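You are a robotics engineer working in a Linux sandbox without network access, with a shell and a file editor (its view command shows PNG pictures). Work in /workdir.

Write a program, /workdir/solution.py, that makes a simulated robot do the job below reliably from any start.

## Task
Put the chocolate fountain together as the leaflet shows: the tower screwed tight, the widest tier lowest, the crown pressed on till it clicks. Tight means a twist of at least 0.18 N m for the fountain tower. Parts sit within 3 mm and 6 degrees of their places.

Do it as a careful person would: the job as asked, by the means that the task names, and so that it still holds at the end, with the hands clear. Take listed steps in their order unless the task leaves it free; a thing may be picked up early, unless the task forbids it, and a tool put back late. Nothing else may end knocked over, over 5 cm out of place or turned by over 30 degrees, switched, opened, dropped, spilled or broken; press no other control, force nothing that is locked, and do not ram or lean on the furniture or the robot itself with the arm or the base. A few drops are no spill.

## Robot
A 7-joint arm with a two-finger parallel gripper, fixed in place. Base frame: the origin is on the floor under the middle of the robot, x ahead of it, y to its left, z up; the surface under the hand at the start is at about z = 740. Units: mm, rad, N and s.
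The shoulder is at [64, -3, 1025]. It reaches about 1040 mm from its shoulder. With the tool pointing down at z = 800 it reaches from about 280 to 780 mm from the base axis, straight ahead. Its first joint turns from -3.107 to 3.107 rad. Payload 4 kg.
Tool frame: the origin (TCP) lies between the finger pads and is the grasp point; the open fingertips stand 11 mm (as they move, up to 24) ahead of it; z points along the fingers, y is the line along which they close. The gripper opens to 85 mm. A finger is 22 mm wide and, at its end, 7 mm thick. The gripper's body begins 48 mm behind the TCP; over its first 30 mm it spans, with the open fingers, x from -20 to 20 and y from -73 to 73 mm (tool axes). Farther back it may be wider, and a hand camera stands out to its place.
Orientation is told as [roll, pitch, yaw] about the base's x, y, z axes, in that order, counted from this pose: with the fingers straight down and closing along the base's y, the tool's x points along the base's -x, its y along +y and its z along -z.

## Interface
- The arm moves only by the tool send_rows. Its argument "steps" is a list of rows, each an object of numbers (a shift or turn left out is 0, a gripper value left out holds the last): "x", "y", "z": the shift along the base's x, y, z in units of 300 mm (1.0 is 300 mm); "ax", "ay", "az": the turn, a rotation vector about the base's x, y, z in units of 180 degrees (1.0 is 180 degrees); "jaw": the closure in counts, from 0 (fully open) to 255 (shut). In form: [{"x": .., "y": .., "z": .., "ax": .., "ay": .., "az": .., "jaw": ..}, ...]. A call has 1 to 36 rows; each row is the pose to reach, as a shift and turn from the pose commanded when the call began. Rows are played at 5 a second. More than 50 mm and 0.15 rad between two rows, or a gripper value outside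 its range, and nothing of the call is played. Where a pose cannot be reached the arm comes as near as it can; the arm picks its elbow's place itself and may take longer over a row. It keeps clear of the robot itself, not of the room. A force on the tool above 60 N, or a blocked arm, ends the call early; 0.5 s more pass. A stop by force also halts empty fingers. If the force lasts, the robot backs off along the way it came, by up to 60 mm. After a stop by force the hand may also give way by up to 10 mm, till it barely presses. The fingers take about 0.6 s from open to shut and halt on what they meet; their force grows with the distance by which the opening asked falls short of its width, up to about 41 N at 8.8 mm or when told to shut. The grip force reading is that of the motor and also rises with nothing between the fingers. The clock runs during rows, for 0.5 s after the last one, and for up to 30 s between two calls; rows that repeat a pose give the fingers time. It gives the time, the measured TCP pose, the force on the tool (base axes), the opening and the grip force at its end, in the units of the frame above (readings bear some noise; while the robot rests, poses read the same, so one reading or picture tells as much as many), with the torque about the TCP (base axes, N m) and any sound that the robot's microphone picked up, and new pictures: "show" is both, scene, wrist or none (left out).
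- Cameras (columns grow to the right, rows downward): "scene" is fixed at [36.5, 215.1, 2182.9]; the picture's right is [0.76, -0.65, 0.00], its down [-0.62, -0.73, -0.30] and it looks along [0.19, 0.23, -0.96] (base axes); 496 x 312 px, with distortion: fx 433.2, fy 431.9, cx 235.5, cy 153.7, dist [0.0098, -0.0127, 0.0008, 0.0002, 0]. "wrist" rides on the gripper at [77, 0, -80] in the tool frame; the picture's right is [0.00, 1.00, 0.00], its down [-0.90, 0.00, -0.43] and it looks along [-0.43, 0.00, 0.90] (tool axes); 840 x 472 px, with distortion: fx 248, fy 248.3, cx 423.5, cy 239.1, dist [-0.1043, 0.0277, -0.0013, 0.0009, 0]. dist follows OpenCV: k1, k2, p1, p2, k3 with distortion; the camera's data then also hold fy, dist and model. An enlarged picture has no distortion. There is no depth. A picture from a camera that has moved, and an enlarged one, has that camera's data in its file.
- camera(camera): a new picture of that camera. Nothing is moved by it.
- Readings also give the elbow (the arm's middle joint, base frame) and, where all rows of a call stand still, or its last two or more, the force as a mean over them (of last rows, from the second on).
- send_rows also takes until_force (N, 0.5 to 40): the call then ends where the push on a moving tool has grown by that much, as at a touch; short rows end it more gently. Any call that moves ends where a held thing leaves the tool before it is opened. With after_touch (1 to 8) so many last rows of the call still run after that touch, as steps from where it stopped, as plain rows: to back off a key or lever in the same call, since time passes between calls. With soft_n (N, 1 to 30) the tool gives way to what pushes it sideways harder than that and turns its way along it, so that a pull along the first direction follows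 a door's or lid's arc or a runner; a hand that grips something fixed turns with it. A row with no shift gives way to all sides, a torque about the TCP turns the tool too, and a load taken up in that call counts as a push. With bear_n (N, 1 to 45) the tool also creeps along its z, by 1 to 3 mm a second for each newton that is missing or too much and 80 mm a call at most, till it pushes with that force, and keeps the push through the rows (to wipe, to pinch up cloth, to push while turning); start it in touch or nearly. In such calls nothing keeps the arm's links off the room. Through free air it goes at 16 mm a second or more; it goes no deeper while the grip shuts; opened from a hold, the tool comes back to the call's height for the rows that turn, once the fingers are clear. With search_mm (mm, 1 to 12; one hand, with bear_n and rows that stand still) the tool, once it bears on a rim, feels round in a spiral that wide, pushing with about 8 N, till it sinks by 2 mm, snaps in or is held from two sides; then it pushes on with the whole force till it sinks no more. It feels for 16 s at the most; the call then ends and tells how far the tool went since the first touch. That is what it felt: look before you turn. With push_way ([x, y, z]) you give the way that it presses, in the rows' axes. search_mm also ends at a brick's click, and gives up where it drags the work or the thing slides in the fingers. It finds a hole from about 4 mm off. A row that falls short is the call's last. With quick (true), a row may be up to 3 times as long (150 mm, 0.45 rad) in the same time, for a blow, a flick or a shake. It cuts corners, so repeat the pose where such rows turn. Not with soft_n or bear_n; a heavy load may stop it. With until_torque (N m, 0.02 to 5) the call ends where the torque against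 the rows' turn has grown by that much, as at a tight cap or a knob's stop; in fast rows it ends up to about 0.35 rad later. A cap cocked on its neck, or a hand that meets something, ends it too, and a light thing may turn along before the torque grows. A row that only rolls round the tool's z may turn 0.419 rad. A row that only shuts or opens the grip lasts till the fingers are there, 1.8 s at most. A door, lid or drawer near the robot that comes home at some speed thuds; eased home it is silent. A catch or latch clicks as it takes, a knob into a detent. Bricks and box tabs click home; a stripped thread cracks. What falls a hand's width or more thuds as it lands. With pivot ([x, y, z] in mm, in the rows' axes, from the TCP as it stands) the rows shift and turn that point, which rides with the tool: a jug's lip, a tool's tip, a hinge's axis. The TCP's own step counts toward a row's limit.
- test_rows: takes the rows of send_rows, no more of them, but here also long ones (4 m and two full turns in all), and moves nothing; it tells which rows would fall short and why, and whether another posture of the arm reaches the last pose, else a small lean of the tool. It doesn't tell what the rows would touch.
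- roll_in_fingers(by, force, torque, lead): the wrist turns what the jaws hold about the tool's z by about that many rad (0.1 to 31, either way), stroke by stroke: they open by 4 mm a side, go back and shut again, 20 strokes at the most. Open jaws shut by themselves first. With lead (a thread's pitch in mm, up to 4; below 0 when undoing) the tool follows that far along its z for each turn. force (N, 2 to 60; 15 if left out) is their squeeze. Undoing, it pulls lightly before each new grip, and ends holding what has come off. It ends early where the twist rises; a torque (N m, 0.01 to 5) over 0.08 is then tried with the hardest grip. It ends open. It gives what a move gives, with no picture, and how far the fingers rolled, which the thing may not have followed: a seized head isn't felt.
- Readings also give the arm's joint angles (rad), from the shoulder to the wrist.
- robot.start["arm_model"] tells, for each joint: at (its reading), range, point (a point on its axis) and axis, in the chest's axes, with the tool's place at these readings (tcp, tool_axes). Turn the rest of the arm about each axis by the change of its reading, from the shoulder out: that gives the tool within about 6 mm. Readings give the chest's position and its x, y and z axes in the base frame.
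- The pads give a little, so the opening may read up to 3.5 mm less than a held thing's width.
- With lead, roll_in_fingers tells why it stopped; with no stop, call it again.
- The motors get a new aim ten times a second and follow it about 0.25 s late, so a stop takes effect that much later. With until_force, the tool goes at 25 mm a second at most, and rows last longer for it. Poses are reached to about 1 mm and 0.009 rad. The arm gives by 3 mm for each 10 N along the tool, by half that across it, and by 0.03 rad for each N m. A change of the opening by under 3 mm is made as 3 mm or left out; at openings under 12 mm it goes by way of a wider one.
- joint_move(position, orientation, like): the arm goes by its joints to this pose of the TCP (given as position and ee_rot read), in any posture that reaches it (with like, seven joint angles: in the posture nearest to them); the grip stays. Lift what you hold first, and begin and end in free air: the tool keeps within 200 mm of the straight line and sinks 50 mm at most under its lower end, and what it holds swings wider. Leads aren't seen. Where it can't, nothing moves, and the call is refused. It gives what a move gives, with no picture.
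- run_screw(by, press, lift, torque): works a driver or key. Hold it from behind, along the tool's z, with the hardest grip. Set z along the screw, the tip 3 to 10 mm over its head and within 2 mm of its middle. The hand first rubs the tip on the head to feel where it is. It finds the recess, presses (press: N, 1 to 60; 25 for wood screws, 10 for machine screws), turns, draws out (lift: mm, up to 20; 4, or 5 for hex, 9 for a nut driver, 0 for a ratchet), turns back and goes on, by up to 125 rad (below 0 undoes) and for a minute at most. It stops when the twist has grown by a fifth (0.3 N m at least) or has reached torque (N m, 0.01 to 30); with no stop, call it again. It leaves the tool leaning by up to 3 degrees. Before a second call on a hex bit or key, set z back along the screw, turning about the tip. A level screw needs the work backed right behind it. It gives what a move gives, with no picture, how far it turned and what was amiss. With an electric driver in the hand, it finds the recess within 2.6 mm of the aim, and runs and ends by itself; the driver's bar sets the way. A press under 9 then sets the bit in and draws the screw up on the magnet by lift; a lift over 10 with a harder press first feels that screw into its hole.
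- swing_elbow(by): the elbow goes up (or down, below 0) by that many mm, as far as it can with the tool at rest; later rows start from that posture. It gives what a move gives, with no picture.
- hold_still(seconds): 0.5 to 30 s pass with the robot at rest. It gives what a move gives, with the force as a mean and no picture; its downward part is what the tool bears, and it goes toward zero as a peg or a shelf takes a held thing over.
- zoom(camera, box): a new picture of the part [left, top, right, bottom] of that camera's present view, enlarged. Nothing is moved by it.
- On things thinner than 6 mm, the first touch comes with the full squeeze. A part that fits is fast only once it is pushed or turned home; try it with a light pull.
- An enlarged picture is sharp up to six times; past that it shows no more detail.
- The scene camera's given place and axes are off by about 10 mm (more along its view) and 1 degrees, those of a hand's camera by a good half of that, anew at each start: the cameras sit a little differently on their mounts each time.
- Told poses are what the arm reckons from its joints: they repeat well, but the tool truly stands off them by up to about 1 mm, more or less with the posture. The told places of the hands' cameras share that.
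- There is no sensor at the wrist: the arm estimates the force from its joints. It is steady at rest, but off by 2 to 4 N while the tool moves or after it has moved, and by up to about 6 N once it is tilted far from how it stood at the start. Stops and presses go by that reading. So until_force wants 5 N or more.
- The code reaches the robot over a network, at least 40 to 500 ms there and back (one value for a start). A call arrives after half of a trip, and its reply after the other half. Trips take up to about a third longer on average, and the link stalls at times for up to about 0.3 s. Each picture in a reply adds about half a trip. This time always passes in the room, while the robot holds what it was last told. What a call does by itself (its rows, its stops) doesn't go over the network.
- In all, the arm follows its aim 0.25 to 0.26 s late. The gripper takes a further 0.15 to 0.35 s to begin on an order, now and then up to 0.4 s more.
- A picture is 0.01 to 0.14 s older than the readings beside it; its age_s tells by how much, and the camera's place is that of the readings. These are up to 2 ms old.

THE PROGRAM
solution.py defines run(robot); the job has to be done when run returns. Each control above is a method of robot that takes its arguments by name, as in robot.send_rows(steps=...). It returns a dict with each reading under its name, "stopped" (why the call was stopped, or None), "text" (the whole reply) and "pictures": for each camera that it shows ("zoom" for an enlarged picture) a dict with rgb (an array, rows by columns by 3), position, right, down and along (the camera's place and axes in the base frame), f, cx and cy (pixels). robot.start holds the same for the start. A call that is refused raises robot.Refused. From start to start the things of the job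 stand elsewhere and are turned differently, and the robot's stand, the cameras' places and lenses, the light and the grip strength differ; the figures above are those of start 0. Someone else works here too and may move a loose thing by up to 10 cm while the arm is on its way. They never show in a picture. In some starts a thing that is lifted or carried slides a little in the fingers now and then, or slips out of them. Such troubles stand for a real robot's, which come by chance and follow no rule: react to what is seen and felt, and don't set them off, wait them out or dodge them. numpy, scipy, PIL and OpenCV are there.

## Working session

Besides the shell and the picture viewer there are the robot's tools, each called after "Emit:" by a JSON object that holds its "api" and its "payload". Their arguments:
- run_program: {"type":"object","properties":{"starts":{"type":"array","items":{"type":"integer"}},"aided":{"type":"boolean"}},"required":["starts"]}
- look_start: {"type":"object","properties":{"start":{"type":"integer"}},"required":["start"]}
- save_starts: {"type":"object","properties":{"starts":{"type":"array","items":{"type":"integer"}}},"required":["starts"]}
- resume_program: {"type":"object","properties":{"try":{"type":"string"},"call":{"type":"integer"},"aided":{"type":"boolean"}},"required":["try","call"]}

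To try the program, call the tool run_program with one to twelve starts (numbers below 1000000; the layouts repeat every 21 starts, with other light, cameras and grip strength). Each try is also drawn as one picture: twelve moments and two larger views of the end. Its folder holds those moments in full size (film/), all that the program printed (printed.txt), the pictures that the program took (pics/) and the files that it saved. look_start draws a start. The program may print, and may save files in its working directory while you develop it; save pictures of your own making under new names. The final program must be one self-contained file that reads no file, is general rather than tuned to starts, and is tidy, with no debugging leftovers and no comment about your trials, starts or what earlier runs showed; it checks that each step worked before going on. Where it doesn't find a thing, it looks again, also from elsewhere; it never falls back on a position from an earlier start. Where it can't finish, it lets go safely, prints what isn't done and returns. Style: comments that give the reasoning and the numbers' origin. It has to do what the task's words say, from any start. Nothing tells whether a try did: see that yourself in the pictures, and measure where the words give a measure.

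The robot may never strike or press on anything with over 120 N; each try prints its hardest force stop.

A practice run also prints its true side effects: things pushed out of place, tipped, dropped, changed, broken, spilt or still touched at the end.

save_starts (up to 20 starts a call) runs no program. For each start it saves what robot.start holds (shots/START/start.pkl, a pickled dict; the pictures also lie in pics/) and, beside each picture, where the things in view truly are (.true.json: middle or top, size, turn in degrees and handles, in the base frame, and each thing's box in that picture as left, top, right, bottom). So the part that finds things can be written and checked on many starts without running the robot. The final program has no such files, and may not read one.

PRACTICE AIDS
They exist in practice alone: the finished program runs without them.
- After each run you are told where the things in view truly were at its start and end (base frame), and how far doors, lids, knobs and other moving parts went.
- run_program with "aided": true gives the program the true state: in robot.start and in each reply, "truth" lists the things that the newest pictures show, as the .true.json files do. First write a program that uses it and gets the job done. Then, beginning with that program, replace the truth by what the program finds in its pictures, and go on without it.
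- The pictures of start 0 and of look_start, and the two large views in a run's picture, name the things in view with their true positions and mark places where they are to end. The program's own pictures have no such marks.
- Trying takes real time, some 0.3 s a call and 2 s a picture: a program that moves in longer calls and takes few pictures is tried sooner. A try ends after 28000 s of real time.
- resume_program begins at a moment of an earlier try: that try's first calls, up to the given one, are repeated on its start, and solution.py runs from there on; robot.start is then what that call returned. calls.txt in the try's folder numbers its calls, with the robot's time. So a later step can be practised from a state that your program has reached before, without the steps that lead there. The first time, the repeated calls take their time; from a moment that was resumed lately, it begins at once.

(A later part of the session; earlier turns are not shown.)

Emit:
{"api": "run_program", "payload": {"starts": [80,81,82,84,85,86,87,88,89,90,91,92], "aided": true}}

```text
start 80: the program ran to its end; ended at 1398 s after 677 calls; force stops 0; side effects: none; picture: runs/043_start80/film.png
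truly, at the start (base frame, mm): fountain motor middle [256.0, 491.0, 806.0], turned -6.0 degrees; fountain bowl middle [125.0, 794.0, 773.0], turned -46.0 degrees; sealing ring middle [272.0, 720.0, 763.0], turned -46.0 degrees; spiral auger middle [525.0, 450.0, 853.0], turned -46.0 degrees; widest tier middle [92.0, 602.0, 770.0], turned -46.0 degrees; spacer sleeve middle [491.0, 174.0, 759.0], turned -67.0 degrees; wide tier middle [338.0, 294.0, 769.0], turned -61.0 degrees; spacer sleeve middle [578.0, 500.0, 757.0], turned -135.0 degrees; narrow tier middle [-25.0, 698.0, 768.0], turned -46.0 degrees; spacer sleeve middle [505.0, 267.0, 763.0], turned 147.0 degrees; narrowest tier middle [665.0, 391.0, 764.0], turned -139.0 degrees; fountain tower middle [560.0, 357.0, 772.0], turned -33.0 degrees; fountain crown middle [352.0, 615.0, 766.0], turned -133.0 degrees; fountain board middle [279.0, 540.0, 766.0], turned -46.0 degrees
truly, at the end (base frame, mm): fountain motor middle [256.0, 490.0, 806.0], turned -6.0 degrees; fountain bowl middle [256.0, 491.0, 858.0], turned -104.0 degrees; spiral auger middle [256.0, 491.0, 961.0], turned -37.0 degrees; widest tier middle [256.0, 490.0, 887.0], turned -72.0 degrees; wide tier middle [256.0, 490.0, 928.0], turned 39.0 degrees; narrow tier middle [256.0, 491.0, 969.0], turned -61.0 degrees; narrowest tier middle [256.0, 490.0, 1010.0], turned -53.0 degrees; fountain tower middle [256.0, 490.0, 943.0], turned 147.0 degrees; fountain crown middle [256.0, 490.0, 1042.0], turned -136.0 degrees; fountain board middle [279.0, 540.0, 766.0], turned -46.0 degrees
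Setback: practice drop of the bowl.
Setback: there is no clear way for the arm.
Setback: practice drop of the wide tier.
Setback: practice drop of the spacer sleeve.
Setback: the narrow tier is not in the fingers.
Setback: practice drop of the narrow tier.
Setback: practice drop of the spacer sleeve.
Setback: practice drop of the crown.
The fountain is together.

start 81: the program ran to its end; ended at 1071 s after 516 calls; force stops 0; side effects: none; picture: runs/043_start81/film.png
truly, at the start (base frame, mm): fountain motor middle [273.0, 522.0, 806.0], turned -45.0 degrees; fountain bowl middle [128.0, 787.0, 773.0], turned -45.0 degrees; sealing ring middle [276.0, 716.0, 763.0], turned -45.0 degrees; spiral auger middle [534.0, 451.0, 853.0], turned -45.0 degrees; widest tier middle [98.0, 595.0, 770.0], turned -45.0 degrees; spacer sleeve middle [423.0, 397.0, 763.0], turned -122.0 degrees; wide tier middle [340.0, 342.0, 769.0], turned -45.0 degrees; spacer sleeve middle [408.0, 602.0, 763.0], turned 149.0 degrees; narrow tier middle [-90.0, 741.0, 766.0], turned -47.0 degrees; spacer sleeve middle [450.0, 466.0, 763.0], turned 142.0 degrees; narrowest tier middle [391.0, 236.0, 767.0], turned -56.0 degrees; fountain tower middle [536.0, 212.0, 768.0], turned -67.0 degrees; fountain crown middle [619.0, 397.0, 766.0], turned -170.0 degrees
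truly, at the end (base frame, mm): fountain motor middle [273.0, 522.0, 806.0], turned -45.0 degrees; fountain bowl middle [273.0, 522.0, 858.0], turned -23.0 degrees; spiral auger middle [273.0, 524.0, 961.0], turned -45.0 degrees; widest tier middle [273.0, 521.0, 887.0], turned -55.0 degrees; wide tier middle [273.0, 522.0, 928.0], turned -44.0 degrees; narrow tier middle [273.0, 522.0, 969.0], turned -86.0 degrees; narrowest tier middle [273.0, 521.0, 1010.0], turned -20.0 degrees; fountain tower middle [273.0, 522.0, 943.0], turned -88.0 degrees; fountain crown middle [273.0, 522.0, 1042.0], turned -137.0 degrees; fountain board middle [287.0, 536.0, 766.0], turned -45.0 degrees
Setback: practice drop of the spacer sleeve.
Setback: practice drop of the spacer sleeve.
The fountain is together.

start 82: the program ran to its end; ended at 1264 s after 580 calls; force stops 0; side effects: none; picture: runs/043_start82/film.png
truly, at the start (base frame, mm): fountain motor middle [337.0, 539.0, 806.0], turned 145.0 degrees; fountain bowl middle [114.0, 723.0, 773.0], turned -45.0 degrees; sealing ring middle [263.0, 653.0, 763.0], turned -45.0 degrees; spiral auger middle [523.0, 390.0, 853.0], turned -45.0 degrees; widest tier middle [86.0, 531.0, 770.0], turned -45.0 degrees; spacer sleeve middle [408.0, 421.0, 763.0], turned -134.0 degrees; wide tier middle [333.0, 237.0, 769.0], turned -44.0 degrees; spacer sleeve middle [389.0, 136.0, 763.0], turned -172.0 degrees; narrow tier middle [-80.0, 669.0, 768.0], turned 142.0 degrees; spacer sleeve middle [431.0, 313.0, 763.0], turned 127.0 degrees; narrowest tier middle [575.0, 186.0, 764.0], turned -45.0 degrees; fountain tower middle [508.0, 512.0, 767.0], turned 97.0 degrees; fountain crown middle [267.0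, 377.0, 766.0], turned 12.0 degrees
truly, at the end (base frame, mm): fountain motor middle [337.0, 538.0, 806.0], turned 144.0 degrees; fountain bowl middle [337.0, 538.0, 858.0], turned -63.0 degrees; spiral auger middle [337.0, 538.0, 961.0], turned 35.0 degrees; widest tier middle [337.0, 538.0, 887.0], turned -74.0 degrees; wide tier middle [337.0, 539.0, 928.0], turned -13.0 degrees; narrow tier middle [337.0, 538.0, 969.0], turned 105.0 degrees; narrowest tier middle [337.0, 538.0, 1010.0], turned 7.0 degrees; fountain tower middle [337.0, 538.0, 943.0], turned -51.0 degrees; fountain crown middle [337.0, 538.0, 1042.0], turned 25.0 degrees; fountain board middle [275.0, 473.0, 766.0], turned -45.0 degrees
Setback: the arm fell short on its way (None).
Setback: practice drop of the spacer sleeve.
Setback: practice drop of the narrow tier.
Setback: practice drop of the narrowest tier.
Setback: practice drop of the crown.
The fountain is together.

start 84: the program ran to its end; ended at 807 s after 371 calls; force stops 0; side effects: none; picture: runs/043_start84/film.png
truly, at the start (base frame, mm): fountain motor middle [261.0, 524.0, 806.0], turned -45.0 degrees; fountain bowl middle [114.0, 788.0, 773.0], turned -45.0 degrees; sealing ring middle [263.0, 719.0, 763.0], turned -45.0 degrees; spiral auger middle [523.0, 456.0, 853.0], turned -45.0 degrees; widest tier middle [85.0, 596.0, 770.0], turned -45.0 degrees; spacer sleeve middle [226.0, 380.0, 763.0], turned 138.0 degrees; wide tier middle [329.0, 345.0, 769.0], turned -45.0 degrees; spacer sleeve middle [611.0, 320.0, 763.0], turned -144.0 degrees; narrow tier middle [-34.0, 688.0, 768.0], turned -45.0 degrees; spacer sleeve middle [543.0, 357.0, 763.0], turned -42.0 degrees; narrowest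 tier middle [411.0, 243.0, 767.0], turned -45.0 degrees; fountain tower middle [429.0, 514.0, 772.0], turned -118.0 degrees; fountain crown middle [496.0, 197.0, 766.0], turned -34.0 degrees; fountain board middle [275.0, 539.0, 766.0], turned -45.0 degrees
truly, at the end (base frame, mm): fountain motor middle [261.0, 524.0, 806.0], turned -44.0 degrees; fountain bowl middle [260.0, 524.0, 858.0], turned -24.0 degrees; sealing ring middle [261.0, 524.0, 844.0], turned -57.0 degrees; spiral auger middle [448.0, 372.0, 763.0], turned -134.0 degrees; widest tier middle [85.0, 596.0, 770.0], turned -45.0 degrees; spacer sleeve middle [226.0, 380.0, 763.0], turned 138.0 degrees; wide tier middle [329.0, 345.0, 769.0], turned -45.0 degrees; spacer sleeve middle [611.0, 320.0, 763.0], turned -144.0 degrees; narrow tier middle [-34.0, 688.0, 768.0], turned -45.0 degrees; spacer sleeve middle [543.0, 357.0, 763.0], turned -42.0 degrees; narrowest tier middle [411.0, 243.0, 767.0], turned -45.0 degrees; fountain tower middle [261.0, 524.0, 943.0], turned 15.0 degrees; fountain crown middle [496.0, 197.0, 766.0], turned -34.0 degrees; fountain board middle [275.0, 539.0, 766.0], turned -45.0 degrees
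Setback: practice drop of the tower.
Setback: practice drop of the auger.
Setback: the auger has moved.
Not done: auger, widest tier, spacer sleeve, wide tier, spacer sleeve, narrow tier, spacer sleeve, narrowest tier, crown

start 85: the program ran to its end; ended at 1623 s after 545 calls; force stops 0; side effects: choc auger on the floor; picture: runs/043_start85/film.png
truly, at the start (base frame, mm): fountain motor middle [221.0, 472.0, 806.0], turned 143.0 degrees; fountain bowl middle [125.0, 779.0, 773.0], turned -45.0 degrees; sealing ring middle [273.0, 708.0, 763.0], turned -45.0 degrees; spiral auger middle [530.0, 441.0, 853.0], turned -45.0 degrees; widest tier middle [95.0, 587.0, 770.0], turned -45.0 degrees; spacer sleeve middle [370.0, 505.0, 763.0], turned 128.0 degrees; wide tier middle [338.0, 267.0, 769.0], turned -56.0 degrees; spacer sleeve middle [569.0, 230.0, 758.0], turned -20.0 degrees; narrow tier middle [-51.0, 684.0, 768.0], turned -133.0 degrees; spacer sleeve middle [592.0, 423.0, 763.0], turned 151.0 degrees; narrowest tier middle [463.0, 204.0, 767.0], turned 152.0 degrees; fountain tower middle [454.0, 448.0, 772.0], turned -63.0 degrees; fountain crown middle [680.0, 359.0, 762.0], turned 36.0 degrees
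truly, at the end (base frame, mm): fountain motor middle [220.0, 472.0, 806.0], turned 142.0 degrees; fountain bowl middle [219.0, 472.0, 858.0], turned -90.0 degrees; sealing ring middle [220.0, 471.0, 844.0], turned -111.0 degrees; widest tier middle [87.0, 578.0, 770.0], turned -46.0 degrees; spacer sleeve middle [368.0, 504.0, 763.0], turned 129.0 degrees; wide tier middle [338.0, 267.0, 769.0], turned -56.0 degrees; spacer sleeve middle [570.0, 229.0, 758.0], turned -20.0 degrees; narrow tier middle [-51.0, 684.0, 768.0], turned -133.0 degrees; spacer sleeve middle [592.0, 423.0, 763.0], turned 151.0 degrees; narrowest tier middle [463.0, 204.0, 767.0], turned 152.0 degrees; fountain tower middle [220.0, 472.0, 943.0], turned -75.0 degrees; fountain crown middle [681.0, 359.0, 762.0], turned 37.0 degrees; fountain board middle [283.0, 527.0, 766.0], turned -45.0 degrees
Setback: the arm fell short on its way (None).
Setback: the arm fell short on its way (None).
Setback: practice drop of the bowl.
Setback: practice drop of the auger.
Setback: the auger is no longer where it was.
Setback: the auger is no longer where it was.
Setback: the auger is no longer where it was.
Setback: the auger is no longer where it was.
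Setback: the auger is no longer where it was.
Setback: the auger is no longer where it was.
Setback: the auger is no longer where it was.
Setback: the auger is no longer where it was.
Setback: the auger is not seen to sit right.
Setback: the auger is not to be seen.
Setback: the auger is not to be seen.
Not done: auger, widest tier, spacer sleeve, wide tier, spacer sleeve, narrow tier, spacer sleeve, narrowest tier, crown

start 86: the program ran to its end; ended at 2195 s after 816 calls; force stops 0; side effects: none; picture: runs/043_start86/film.png
truly, at the start (base frame, mm): fountain motor middle [291.0, 476.0, 806.0], turned -131.0 degrees; fountain bowl middle [164.0, 754.0, 773.0], turned -45.0 degrees; sealing ring middle [313.0, 683.0, 763.0], turned -45.0 degrees; spiral auger middle [570.0, 418.0, 853.0], turned -45.0 degrees; widest tier middle [134.0, 562.0, 770.0], turned -45.0 degrees; spacer sleeve middle [462.0, 144.0, 763.0], turned -138.0 degrees; wide tier middle [582.0, 224.0, 769.0], turned 59.0 degrees; spacer sleeve middle [688.0, 396.0, 758.0], turned -171.0 degrees; narrow tier middle [-51.0, 679.0, 766.0], turned -40.0 degrees; spacer sleeve middle [440.0, 540.0, 763.0], turned -79.0 degrees; narrowest tier middle [708.0, 293.0, 763.0], turned 53.0 degrees; fountain tower middle [360.0, 587.0, 772.0], turned -176.0 degrees; fountain crown middle [413.0, 277.0, 766.0], turned -179.0 degrees
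truly, at the end (base frame, mm): fountain motor middle [290.0, 476.0, 806.0], turned -132.0 degrees; fountain bowl middle [290.0, 477.0, 858.0], turned -26.0 degrees; spiral auger middle [291.0, 478.0, 961.0], turned 16.0 degrees; widest tier middle [290.0, 477.0, 887.0], turned -95.0 degrees; wide tier middle [291.0, 476.0, 928.0], turned 115.0 degrees; spacer sleeve middle [636.0, 470.0, 761.0], turned 161.0 degrees; narrow tier middle [290.0, 476.0, 969.0], turned -55.0 degrees; narrowest tier middle [708.0, 293.0, 762.0], turned 53.0 degrees; fountain tower middle [290.0, 476.0, 943.0], turned -94.0 degrees; fountain crown middle [413.0, 277.0, 766.0], turned -179.0 degrees; fountain board middle [323.0, 503.0, 766.0], turned -45.0 degrees
Setback: practice drop of the sealing ring.
Setback: the spacer sleeve has moved.
Setback: practice drop of the wide tier.
Setback: practice drop of the spacer sleeve.
Setback: there is no room to grip the spacer sleeve.
Setback: the spacer sleeve is not to be seen.
Setback: the spacer sleeve is not to be seen.
Setback: the spacer sleeve is no longer where it was.
Setback: the spacer sleeve is not to be seen.
Setback: the spacer sleeve is not to be seen.
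Setback: the spacer sleeve is not to be seen.
Setback: the spacer sleeve is no longer where it was.
Setback: the spacer sleeve is not to be seen.
Setback: the spacer sleeve is not to be seen.
Setback: the spacer sleeve is not to be seen.
Not done: spacer sleeve, narrowest tier, crown

start 87: the program ran to its end; ended at 1271 s after 575 calls; force stops 0; side effects: choc tier3 was dropped, not set down; choc tower was dropped, not set down; choc tier0 was dropped, not set down; choc bowl was dropped, not set down; picture: runs/043_start87/film.png
truly, at the start (base frame, mm): fountain motor middle [283.0, 304.0, 806.0], turned 136.0 degrees; fountain bowl middle [199.0, 646.0, 773.0], turned -45.0 degrees; sealing ring middle [347.0, 575.0, 763.0], turned -45.0 degrees; spiral auger middle [605.0, 310.0, 853.0], turned -45.0 degrees; widest tier middle [169.0, 453.0, 770.0], turned -45.0 degrees; spacer sleeve middle [698.0, 150.0, 758.0], turned 98.0 degrees; wide tier middle [460.0, 250.0, 769.0], turned -126.0 degrees; spacer sleeve middle [405.0, 407.0, 763.0], turned 2.0 degrees; narrow tier middle [50.0, 547.0, 768.0], turned -45.0 degrees; spacer sleeve middle [758.0, 241.0, 758.0], turned 34.0 degrees; narrowest tier middle [535.0, 120.0, 767.0], turned 141.0 degrees; fountain tower middle [332.0, 442.0, 772.0], turned -157.0 degrees; fountain crown middle [629.0, 192.0, 766.0], turned 129.0 degrees; fountain board middle [358.0, 395.0, 766.0], turned -45.0 degrees
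truly, at the end (base frame, mm): fountain motor middle [283.0, 304.0, 806.0], turned 136.0 degrees; fountain bowl middle [282.0, 304.0, 858.0], turned -111.0 degrees; spiral auger middle [284.0, 305.0, 961.0], turned -3.0 degrees; widest tier middle [283.0, 304.0, 887.0], turned 54.0 degrees; wide tier middle [283.0, 304.0, 928.0], turned -95.0 degrees; narrow tier middle [283.0, 305.0, 969.0], turned -94.0 degrees; narrowest tier middle [283.0, 304.0, 1010.0], turned 178.0 degrees; fountain tower middle [283.0, 304.0, 943.0], turned -78.0 degrees; fountain crown middle [283.0, 304.0, 1042.0], turned 169.0 degrees; fountain board middle [358.0, 395.0, 766.0], turned -45.0 degrees
Setback: practice drop of the bowl.
Setback: practice drop of the tower.
Setback: practice drop of the widest tier.
Setback: practice drop of the narrowest tier.
The fountain is together.

start 88: the program ran to its end; ended at 1162 s after 552 calls; force stops 0; side effects: none; picture: runs/043_start88/film.png
truly, at the start (base frame, mm): fountain motor middle [420.0, 306.0, 806.0], turned -44.0 degrees; fountain bowl middle [270.0, 568.0, 773.0], turned -44.0 degrees; sealing ring middle [420.0, 500.0, 763.0], turned -44.0 degrees; spiral auger middle [683.0, 240.0, 853.0], turned -44.0 degrees; widest tier middle [189.0, 391.0, 770.0], turned -129.0 degrees; spacer sleeve middle [772.0, 222.0, 763.0], turned 86.0 degrees; wide tier middle [468.0, 102.0, 769.0], turned 31.0 degrees; spacer sleeve middle [346.0, 199.0, 763.0], turned 62.0 degrees; narrow tier middle [53.0, 474.0, 765.0], turned 41.0 degrees; spacer sleeve middle [678.0, 10.0, 763.0], turned 150.0 degrees; narrowest tier middle [574.0, 26.0, 767.0], turned -44.0 degrees; fountain tower middle [575.0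, 214.0, 772.0], turned 82.0 degrees; fountain crown middle [735.0, 101.0, 766.0], turned -178.0 degrees; fountain board middle [434.0, 320.0, 766.0], turned -44.0 degrees
truly, at the end (base frame, mm): fountain motor middle [420.0, 306.0, 806.0], turned -44.0 degrees; fountain bowl middle [420.0, 306.0, 858.0], turned -54.0 degrees; spiral auger middle [419.0, 305.0, 961.0], turned -44.0 degrees; widest tier middle [419.0, 306.0, 887.0], turned -176.0 degrees; wide tier middle [420.0, 306.0, 928.0], turned 45.0 degrees; narrow tier middle [419.0, 306.0, 969.0], turned -29.0 degrees; narrowest tier middle [419.0, 307.0, 1010.0], turned -23.0 degrees; fountain tower middle [420.0, 306.0, 943.0], turned -116.0 degrees; fountain crown middle [420.0, 306.0, 1042.0], turned -130.0 degrees; fountain board middle [434.0, 320.0, 766.0], turned -44.0 degrees
Setback: practice drop of the bowl.
Setback: the spacer sleeve has moved.
Setback: the arm fell short on its way (the held thing left the tool; the commanded pose is now the measured one).
Setback: practice drop of the spacer sleeve.
The fountain is together.

start 89: the program ran to its end; ended at 1307 s after 613 calls; force stops 0; side effects: none; picture: runs/043_start89/film.png
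truly, at the start (base frame, mm): fountain motor middle [241.0, 421.0, 806.0], turned -45.0 degrees; fountain bowl middle [96.0, 686.0, 773.0], turned -45.0 degrees; sealing ring middle [244.0, 615.0, 763.0], turned -45.0 degrees; spiral auger middle [502.0, 350.0, 853.0], turned -45.0 degrees; widest tier middle [66.0, 494.0, 770.0], turned -45.0 degrees; spacer sleeve middle [396.0, 529.0, 763.0], turned -146.0 degrees; wide tier middle [332.0, 210.0, 769.0], turned -73.0 degrees; spacer sleeve middle [169.0, 321.0, 763.0], turned -152.0 degrees; narrow tier middle [-96.0, 627.0, 768.0], turned -63.0 degrees; spacer sleeve middle [551.0, 191.0, 763.0], turned -51.0 degrees; narrowest tier middle [416.0, 96.0, 767.0], turned -112.0 degrees; fountain tower middle [189.0, 559.0, 772.0], turned -7.0 degrees; fountain crown middle [593.0, 326.0, 766.0], turned 31.0 degrees; fountain board middle [255.0, 435.0, 766.0], turned -45.0 degrees
truly, at the end (base frame, mm): fountain motor middle [241.0, 420.0, 806.0], turned -47.0 degrees; fountain bowl middle [241.0, 420.0, 858.0], turned -10.0 degrees; spiral auger middle [241.0, 420.0, 961.0], turned -36.0 degrees; widest tier middle [240.0, 419.0, 887.0], turned 96.0 degrees; wide tier middle [241.0, 420.0, 928.0], turned -121.0 degrees; narrow tier middle [241.0, 420.0, 969.0], turned -83.0 degrees; narrowest tier middle [241.0, 420.0, 1010.0], turned -49.0 degrees; fountain tower middle [241.0, 420.0, 943.0], turned -13.0 degrees; fountain crown middle [241.0, 420.0, 1042.0], turned 27.0 degrees; fountain board middle [255.0, 435.0, 766.0], turned -45.0 degrees
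Setback: practice drop of the bowl.
Setback: the sealing ring has moved.
Setback: the sealing ring has moved.
Setback: practice drop of the auger.
Setback: practice drop of the spacer sleeve.
Setback: practice drop of the wide tier.
The fountain is together.

start 90: the program ran to its end; ended at 891 s after 446 calls; force stops 0; side effects: none; picture: runs/043_start90/film.png
truly, at the start (base frame, mm): fountain motor middle [282.0, 509.0, 806.0], turned -46.0 degrees; fountain bowl middle [140.0, 776.0, 773.0], turned -46.0 degrees; sealing ring middle [288.0, 704.0, 763.0], turned -46.0 degrees; spiral auger middle [543.0, 435.0, 853.0], turned -46.0 degrees; widest tier middle [108.0, 584.0, 770.0], turned -46.0 degrees; spacer sleeve middle [591.0, 483.0, 758.0], turned -7.0 degrees; wide tier middle [347.0, 328.0, 769.0], turned -46.0 degrees; spacer sleeve middle [516.0, 164.0, 759.0], turned -62.0 degrees; narrow tier middle [-19.0, 720.0, 768.0], turned -133.0 degrees; spacer sleeve middle [610.0, 314.0, 763.0], turned -145.0 degrees; narrowest tier middle [401.0, 185.0, 767.0], turned -133.0 degrees; fountain tower middle [511.0, 540.0, 769.0], turned 20.0 degrees; fountain crown middle [636.0, 413.0, 766.0], turned -75.0 degrees; fountain board middle [296.0, 523.0, 766.0], turned -46.0 degrees
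truly, at the end (base frame, mm): fountain motor middle [282.0, 509.0, 806.0], turned -46.0 degrees; fountain bowl middle [283.0, 509.0, 858.0], turned -93.0 degrees; sealing ring middle [282.0, 509.0, 844.0], turned -81.0 degrees; spiral auger middle [461.0, 344.0, 763.0], turned 44.0 degrees; widest tier middle [108.0, 584.0, 770.0], turned -46.0 degrees; spacer sleeve middle [592.0, 483.0, 758.0], turned -7.0 degrees; wide tier middle [346.0, 327.0, 769.0], turned -45.0 degrees; spacer sleeve middle [516.0, 164.0, 759.0], turned -62.0 degrees; narrow tier middle [-19.0, 720.0, 768.0], turned -133.0 degrees; spacer sleeve middle [611.0, 314.0, 763.0], turned -145.0 degrees; narrowest tier middle [401.0, 185.0, 767.0], turned -133.0 degrees; fountain tower middle [282.0, 509.0, 943.0], turned -64.0 degrees; fountain crown middle [636.0, 413.0, 766.0], turned -75.0 degrees; fountain board middle [296.0, 523.0, 766.0], turned -46.0 degrees
Setback: practice drop of the bowl.
Setback: the sealing ring is not seen to sit right.
Setback: practice drop of the auger.
Not done: auger, widest tier, spacer sleeve, wide tier, spacer sleeve, narrow tier, spacer sleeve, narrowest tier, crown

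start 91: the program ran to its end; ended at 1201 s after 508 calls; force stops 0; side effects: none; picture: runs/043_start91/film.png
truly, at the start (base frame, mm): fountain motor middle [221.0, 425.0, 806.0], turned -45.0 degrees; fountain bowl middle [77.0, 691.0, 773.0], turned -45.0 degrees; sealing ring middle [226.0, 619.0, 763.0], turned -45.0 degrees; spiral auger middle [483.0, 353.0, 853.0], turned -45.0 degrees; widest tier middle [47.0, 498.0, 770.0], turned -45.0 degrees; spacer sleeve middle [391.0, 318.0, 763.0], turned -75.0 degrees; wide tier middle [292.0, 228.0, 769.0], turned 145.0 degrees; spacer sleeve middle [375.0, 458.0, 763.0], turned 71.0 degrees; narrow tier middle [-122.0, 647.0, 768.0], turned -135.0 degrees; spacer sleeve middle [578.0, 194.0, 758.0], turned 177.0 degrees; narrowest tier middle [411.0, 139.0, 767.0], turned 103.0 degrees; fountain tower middle [542.0, 377.0, 768.0], turned 155.0 degrees; fountain crown middle [630.0, 271.0, 762.0], turned 69.0 degrees
truly, at the end (base frame, mm): fountain motor middle [221.0, 425.0, 806.0], turned -45.0 degrees; fountain bowl middle [222.0, 425.0, 858.0], turned -18.0 degrees; spiral auger middle [220.0, 424.0, 961.0], turned 4.0 degrees; widest tier middle [221.0, 425.0, 887.0], turned 95.0 degrees; wide tier middle [221.0, 425.0, 928.0], turned 110.0 degrees; narrow tier middle [222.0, 424.0, 969.0], turned -144.0 degrees; narrowest tier middle [221.0, 425.0, 1010.0], turned 158.0 degrees; fountain tower middle [221.0, 425.0, 943.0], turned -54.0 degrees; fountain crown middle [221.0, 425.0, 1042.0], turned -176.0 degrees; fountain board middle [236.0, 439.0, 766.0], turned -45.0 degrees
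Setback: the arm fell short on its way (None).
Setback: practice drop of the wide tier.
The fountain is together.

start 92: the program ran to its end; ended at 1156 s after 541 calls; force stops 0; side effects: none; picture: runs/043_start92/film.png
truly, at the start (base frame, mm): fountain motor middle [308.0, 487.0, 806.0], turned -45.0 degrees; fountain bowl middle [163.0, 752.0, 773.0], turned -45.0 degrees; sealing ring middle [312.0, 681.0, 763.0], turned -45.0 degrees; spiral auger middle [570.0, 416.0, 853.0], turned -45.0 degrees; widest tier middle [134.0, 559.0, 770.0], turned -45.0 degrees; spacer sleeve middle [525.0, 442.0, 763.0], turned -138.0 degrees; wide tier middle [413.0, 242.0, 769.0], turned -23.0 degrees; spacer sleeve middle [612.0, 474.0, 758.0], turned 117.0 degrees; narrow tier middle [-51.0, 705.0, 766.0], turned -12.0 degrees; spacer sleeve middle [593.0, 233.0, 763.0], turned 42.0 degrees; narrowest tier middle [502.0, 113.0, 764.0], turned 54.0 degrees; fountain tower middle [734.0, 303.0, 760.0], turned -50.0 degrees; fountain crown middle [497.0, 527.0, 766.0], turned 178.0 degrees; fountain board middle [322.0, 501.0, 766.0], turned -45.0 degrees
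truly, at the end (base frame, mm): fountain motor middle [308.0, 487.0, 806.0], turned -45.0 degrees; fountain bowl middle [308.0, 487.0, 858.0], turned -22.0 degrees; spiral auger middle [308.0, 488.0, 961.0], turned 35.0 degrees; widest tier middle [307.0, 486.0, 887.0], turned -54.0 degrees; wide tier middle [308.0, 487.0, 928.0], turned -4.0 degrees; narrow tier middle [308.0, 487.0, 969.0], turned -24.0 degrees; narrowest tier middle [308.0, 486.0, 1010.0], turned 79.0 degrees; fountain tower middle [308.0, 487.0, 943.0], turned 65.0 degrees; fountain crown middle [308.0, 487.0, 1042.0], turned 162.0 degrees; fountain board middle [322.0, 501.0, 766.0], turned -45.0 degrees
Setback: practice drop of the wide tier.
Setback: the crown is no longer where it was.
The fountain is together.
```

```bash
cd /workdir && grep -H -B3 "fell short on its way (None)" runs/043_*/log.txt | grep -v dbg | cut -c1-200; for s in 84 90; do echo "== $s"; grep -A300 "DROP auger" runs/043_start$s/log.txt | grep -E "LANDED|found|^grip|Setback|down|missing" | cut -c1-140 | head -16; done
```

```text
runs/043_start82/log.txt-== checkpoint 0 bowl t=0 real 0
runs/043_start82/log.txt-REFUSED [-1.73 -0.28 -1.91  1.52 -0.27  1.71 -2.48] [-1.69  0.   -2.8   1.45  0.    1.69 -2.53]
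runs/043_start82/log.txt:Setback: the arm fell short on its way (None).
--
runs/043_start85/log.txt-== checkpoint 0 bowl t=0 real 0
runs/043_start85/log.txt-REFUSED [-1.8  -0.24 -2.07  1.5  -0.23  1.72 -2.56] [-1.64  0.   -2.8   1.45  0.    1.69 -2.54]
runs/043_start85/log.txt:Setback: the arm fell short on its way (None).
--
runs/043_start85/log.txt-  TRUTH fountain bowl [125.0, 779.0, 773.0] [752.0, 794.0] tilt 0 yaw -45.0
runs/043_start85/log.txt-== checkpoint 4 bowl t=10 real 6
runs/043_start85/log.txt-REFUSED [-1.69 -0.05 -2.65  1.46 -0.05  1.7  -2.55] [-1.64  0.   -2.8   1.45  0.    1.69 -2.55]
runs/043_start85/log.txt:Setback: the arm fell short on its way (None).
--
runs/043_start91/log.txt-== checkpoint 0 bowl t=0 real 0
runs/043_start91/log.txt-REFUSED [-1.9  -0.24 -2.08  1.5  -0.23  1.72 -2.38] [-1.65  0.   -2.8   1.45  0.    1.69 -2.35]
runs/043_start91/log.txt:Setback: the arm fell short on its way (None).
== 84
LANDED spiral auger [378.0, 422.0, 763.0] [748.0, 779.0] tilt 90
Setback: practice drop of the auger.
  found auger foot [476.2 445.  762.7] tilt 88.1 az -167 0.72
missing []
grip auger True 8.69 tilt 75.0 [-191.43    0.     69.37] open 23
Setback: the auger has moved.
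grip auger False 3.28 tilt 90.0 [-100.      0.     17.81] open 40
  down stopped in row 13: the force o [0.08 0.46 0.63]
grip auger True 4.17 tilt 90.0 [-135.      0.     17.81] open 40
  down stopped in row 14: the force o [ 0.27  0.3  -0.52]
grip auger True 4.15 tilt 90.0 [-135.      0.     17.81] open 40
  down stopped in row 14: the force o [ 0.84  0.25 -0.55]
grip auger True 4.13 tilt 90.0 [-135.      0.     17.81] open 40
  down stopped in row 15: the force o [ 0.39 -0.31 -1.3 ]
grip auger True 4.13 tilt 90.0 [-135.      0.     17.81] open 40
  down stopped in row 14: the force o [-0.1   0.38 -0.56]
== 90
LANDED spiral auger [431.0, 441.0, 763.0] [747.0, 779.0] tilt 90
Setback: practice drop of the auger.
  found auger foot [527.4 465.9 762.7] tilt 87.7 az -165 0.66
missing []
grip auger True 6.15 tilt 90.0 [-135.      0.     17.81] open 40
  down stopped in row 14: the force o [ 0.78  0.83 -0.2 ]
grip auger True 4.16 tilt 90.0 [-135.      0.     17.81] open 40
  down stopped in row 14: the force o [0.54 0.11 0.15]
grip auger True 4.15 tilt 90.0 [-135.      0.     17.81] open 40
  down stopped in row 14: the force o [ 1.01 -0.15  0.59]
grip auger True 4.16 tilt 90.0 [-135.      0.     17.81] open 40
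  down NO TOUCH [-0.35  0.38 -4.04]
grip auger True 4.26 tilt 90.0 [-135.      0.     17.81] open 40
  down stopped in row 14: the force o [ 0.29 -0.38  0.38]
grip auger True 4.14 tilt 90.0 [-135.      0.     17.81] open 40
  down stopped in row 14: the force o [ 0.98 -0.03  0.71]
```

```bash
cd /workdir && grep -A400 "DROP auger" runs/043_start85/log.txt | grep -E "LANDED|found|^grip|Setback|down|missing|seen|TRUTH spi|held|NOTE|stack \[" | cut -c1-150 | head -64; echo; grep -A300 "DROP spacer" runs/043_start86/log.txt | grep -E "LANDED|found|^grip|Setback|down|missing|TRUTH spac" | cut -c1-140 | head -14
```

```text
  NOTE 505.4 thud None [ 419.8  503.2 1185.9] 24.0
LANDED spiral auger [415.0, 426.0, 763.0] [748.0, 778.0] tilt 90
Setback: practice drop of the auger.
  TRUTH spiral auger [415.0, 426.0, 763.0] [748.0, 778.0] tilt 90 yaw -11.0
  found auger foot [394.  325.  775.3] tilt 93.4 az 79 0.55
missing []
grip auger True 5.49 tilt 90.0 [-135.      0.     17.81] open 40
  seen auger foot [400.5 329.3 774.8] tilt 93.6 az 80 moved [ 5.18  4.5  -0.84] 0.52 0.72 1.0
Setback: the auger is no longer where it was.
  TRUTH spiral auger [415.0, 426.0, 763.0] [748.0, 778.0] tilt 90 yaw -11.0
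  found auger foot [368.6 247.3 768.7] tilt 92.0 az 75 0.49
missing []
grip auger True 4.2 tilt 90.0 [-193.      0.     18.08] open 32
  seen auger foot [368.8 246.8 766.2] tilt 90.7 az 75 moved [ 0.27 -0.46 -0.16] 0.33 0.49 0.94
Setback: the auger is no longer where it was.
  TRUTH spiral auger [415.0, 426.0, 763.0] [748.0, 778.0] tilt 90 yaw -11.0
  found auger foot [385.9 288.6 770.1] tilt 90.2 az 78 0.53
missing []
grip auger True 2.75 tilt 75.0 [-187.56    0.     68.33] open 32
  seen auger foot [380.5 291.6 771.4] tilt 91.3 az 76 moved [-0.72  1.88 -0.48] 0.35 0.44 1.0
Setback: the auger is no longer where it was.
  TRUTH spiral auger [415.0, 426.0, 763.0] [748.0, 778.0] tilt 90 yaw -11.0
  found auger foot [383.7 267.3 769.9] tilt 92.5 az 80 0.56
missing []
grip auger True 4.38 tilt 90.0 [-193.      0.     18.08] open 32
  seen auger foot [379.2 266.6 768.4] tilt 91.3 az 78 moved [-1.05 -1.29  0.6 ] 0.39 0.54 1.0
Setback: the auger is no longer where it was.
  TRUTH spiral auger [415.0, 426.0, 763.0] [748.0, 778.0] tilt 90 yaw -11.0
  found auger foot [395.3 325.  762.7] tilt 87.7 az 80 0.56
missing ['auger']
  on stack [ -4.92   1.1  -11.26] 1.86 0.46 0.46 0.41
  found auger foot [432.4 524.2 766.7] tilt 91.3 az -101 0.59
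missing ['auger']
  found auger foot [389.4 303.9 762.9] tilt 89.6 az 79 0.53
missing []
grip auger True 4.98 tilt 90.0 [-135.      0.     17.81] open 40
  seen auger foot [395.8 306.1 760.4] tilt 88.3 az 81 moved [ 2.22  2.94 -0.44] 0.45 0.51 1.0
Setback: the auger is no longer where it was.
  TRUTH spiral auger [415.0, 426.0, 763.0] [748.0, 778.0] tilt 90 yaw -11.0
  found auger foot [414.9 421.7 953.9] tilt 175.9 az 95 0.6
missing []
grip auger False 5.87 tilt 90.0 [-65.     0.    17.81] open 40
  seen auger foot [417.8 421.2 953.9] tilt 176.2 az 100 moved [ 2.3  -1.15 -0.03] 0.44 0.44 0.46
Setback: the auger is no longer where it was.
  TRUTH spiral auger [415.0, 426.0, 763.0] [748.0, 778.0] tilt 90 yaw -11.0
  found auger foot [372.4 281.3 776.2] tilt 94.8 az 76 0.49
missing []
grip auger True 5.48 tilt 90.0 [-135.      0.     17.81] open 40
  seen auger foot [381.  282.  777.9] tilt 95.6 az 76 moved [7.72 0.81 0.25] 0.38 0.48 1.0
Setback: the auger is no longer where it was.
  TRUTH spiral auger [415.0, 426.0, 763.0] [748.0, 778.0] tilt 90 yaw -11.0
  found auger foot [388.1 330.5 770. ] tilt 92.5 az 78 0.56
missing ['auger']
  on stack [ -1.26   5.58 -11.34] 2.0 0.5 0.5 0.41
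  found auger foot [378.3 229.7 774.3] tilt 93.8 az 80 0.47
missing []
grip auger True 4.1 tilt 90.0 [-193.      0.     18.08] open 32
  seen auger foot [374.2 228.2 771.9] tilt 92.3 az 79 moved [-3.49 -1.42  0.24] 0.35 0.55 1.0
Setback: the auger is no longer where it was.
  TRUTH spiral auger [415.0, 426.0, 763.0] [748.0, 778.0] tilt 90 yaw -11.0
  found auger foot [425.6 520.  763.5] tilt 90.2 az -101 0.59
missing ['auger']
  on stack [-2.38  2.28 -8.98] 0.77 0.42 0.42 0.41
  found auger foot [432.1 524.2 764.5] tilt 90.5 az -101 0.62

LANDED spacer sleeve [636.0, 470.0, 761.0] [731.0, 791.0] tilt 90
Setback: practice drop of the spacer sleeve.
  TRUTH spacer sleeve [636.0, 470.0, 761.0] [731.0, 791.0] tilt 90 yaw 161.0
  found spacer sleeve foot [634.3 462.4 761. ] tilt 86.6 az 71 0.63
missing []
Setback: there is no room to grip the spacer sleeve.
  TRUTH spacer sleeve [636.0, 470.0, 761.0] [731.0, 791.0] tilt 90 yaw 161.0
missing ['spacer sleeve']
missing ['spacer sleeve']
missing ['spacer sleeve']
Setback: the spacer sleeve is not to be seen.
  TRUTH spacer sleeve [636.0, 470.0, 761.0] [731.0, 791.0] tilt 90 yaw 161.0
missing ['spacer sleeve']
missing ['spacer sleeve']
```

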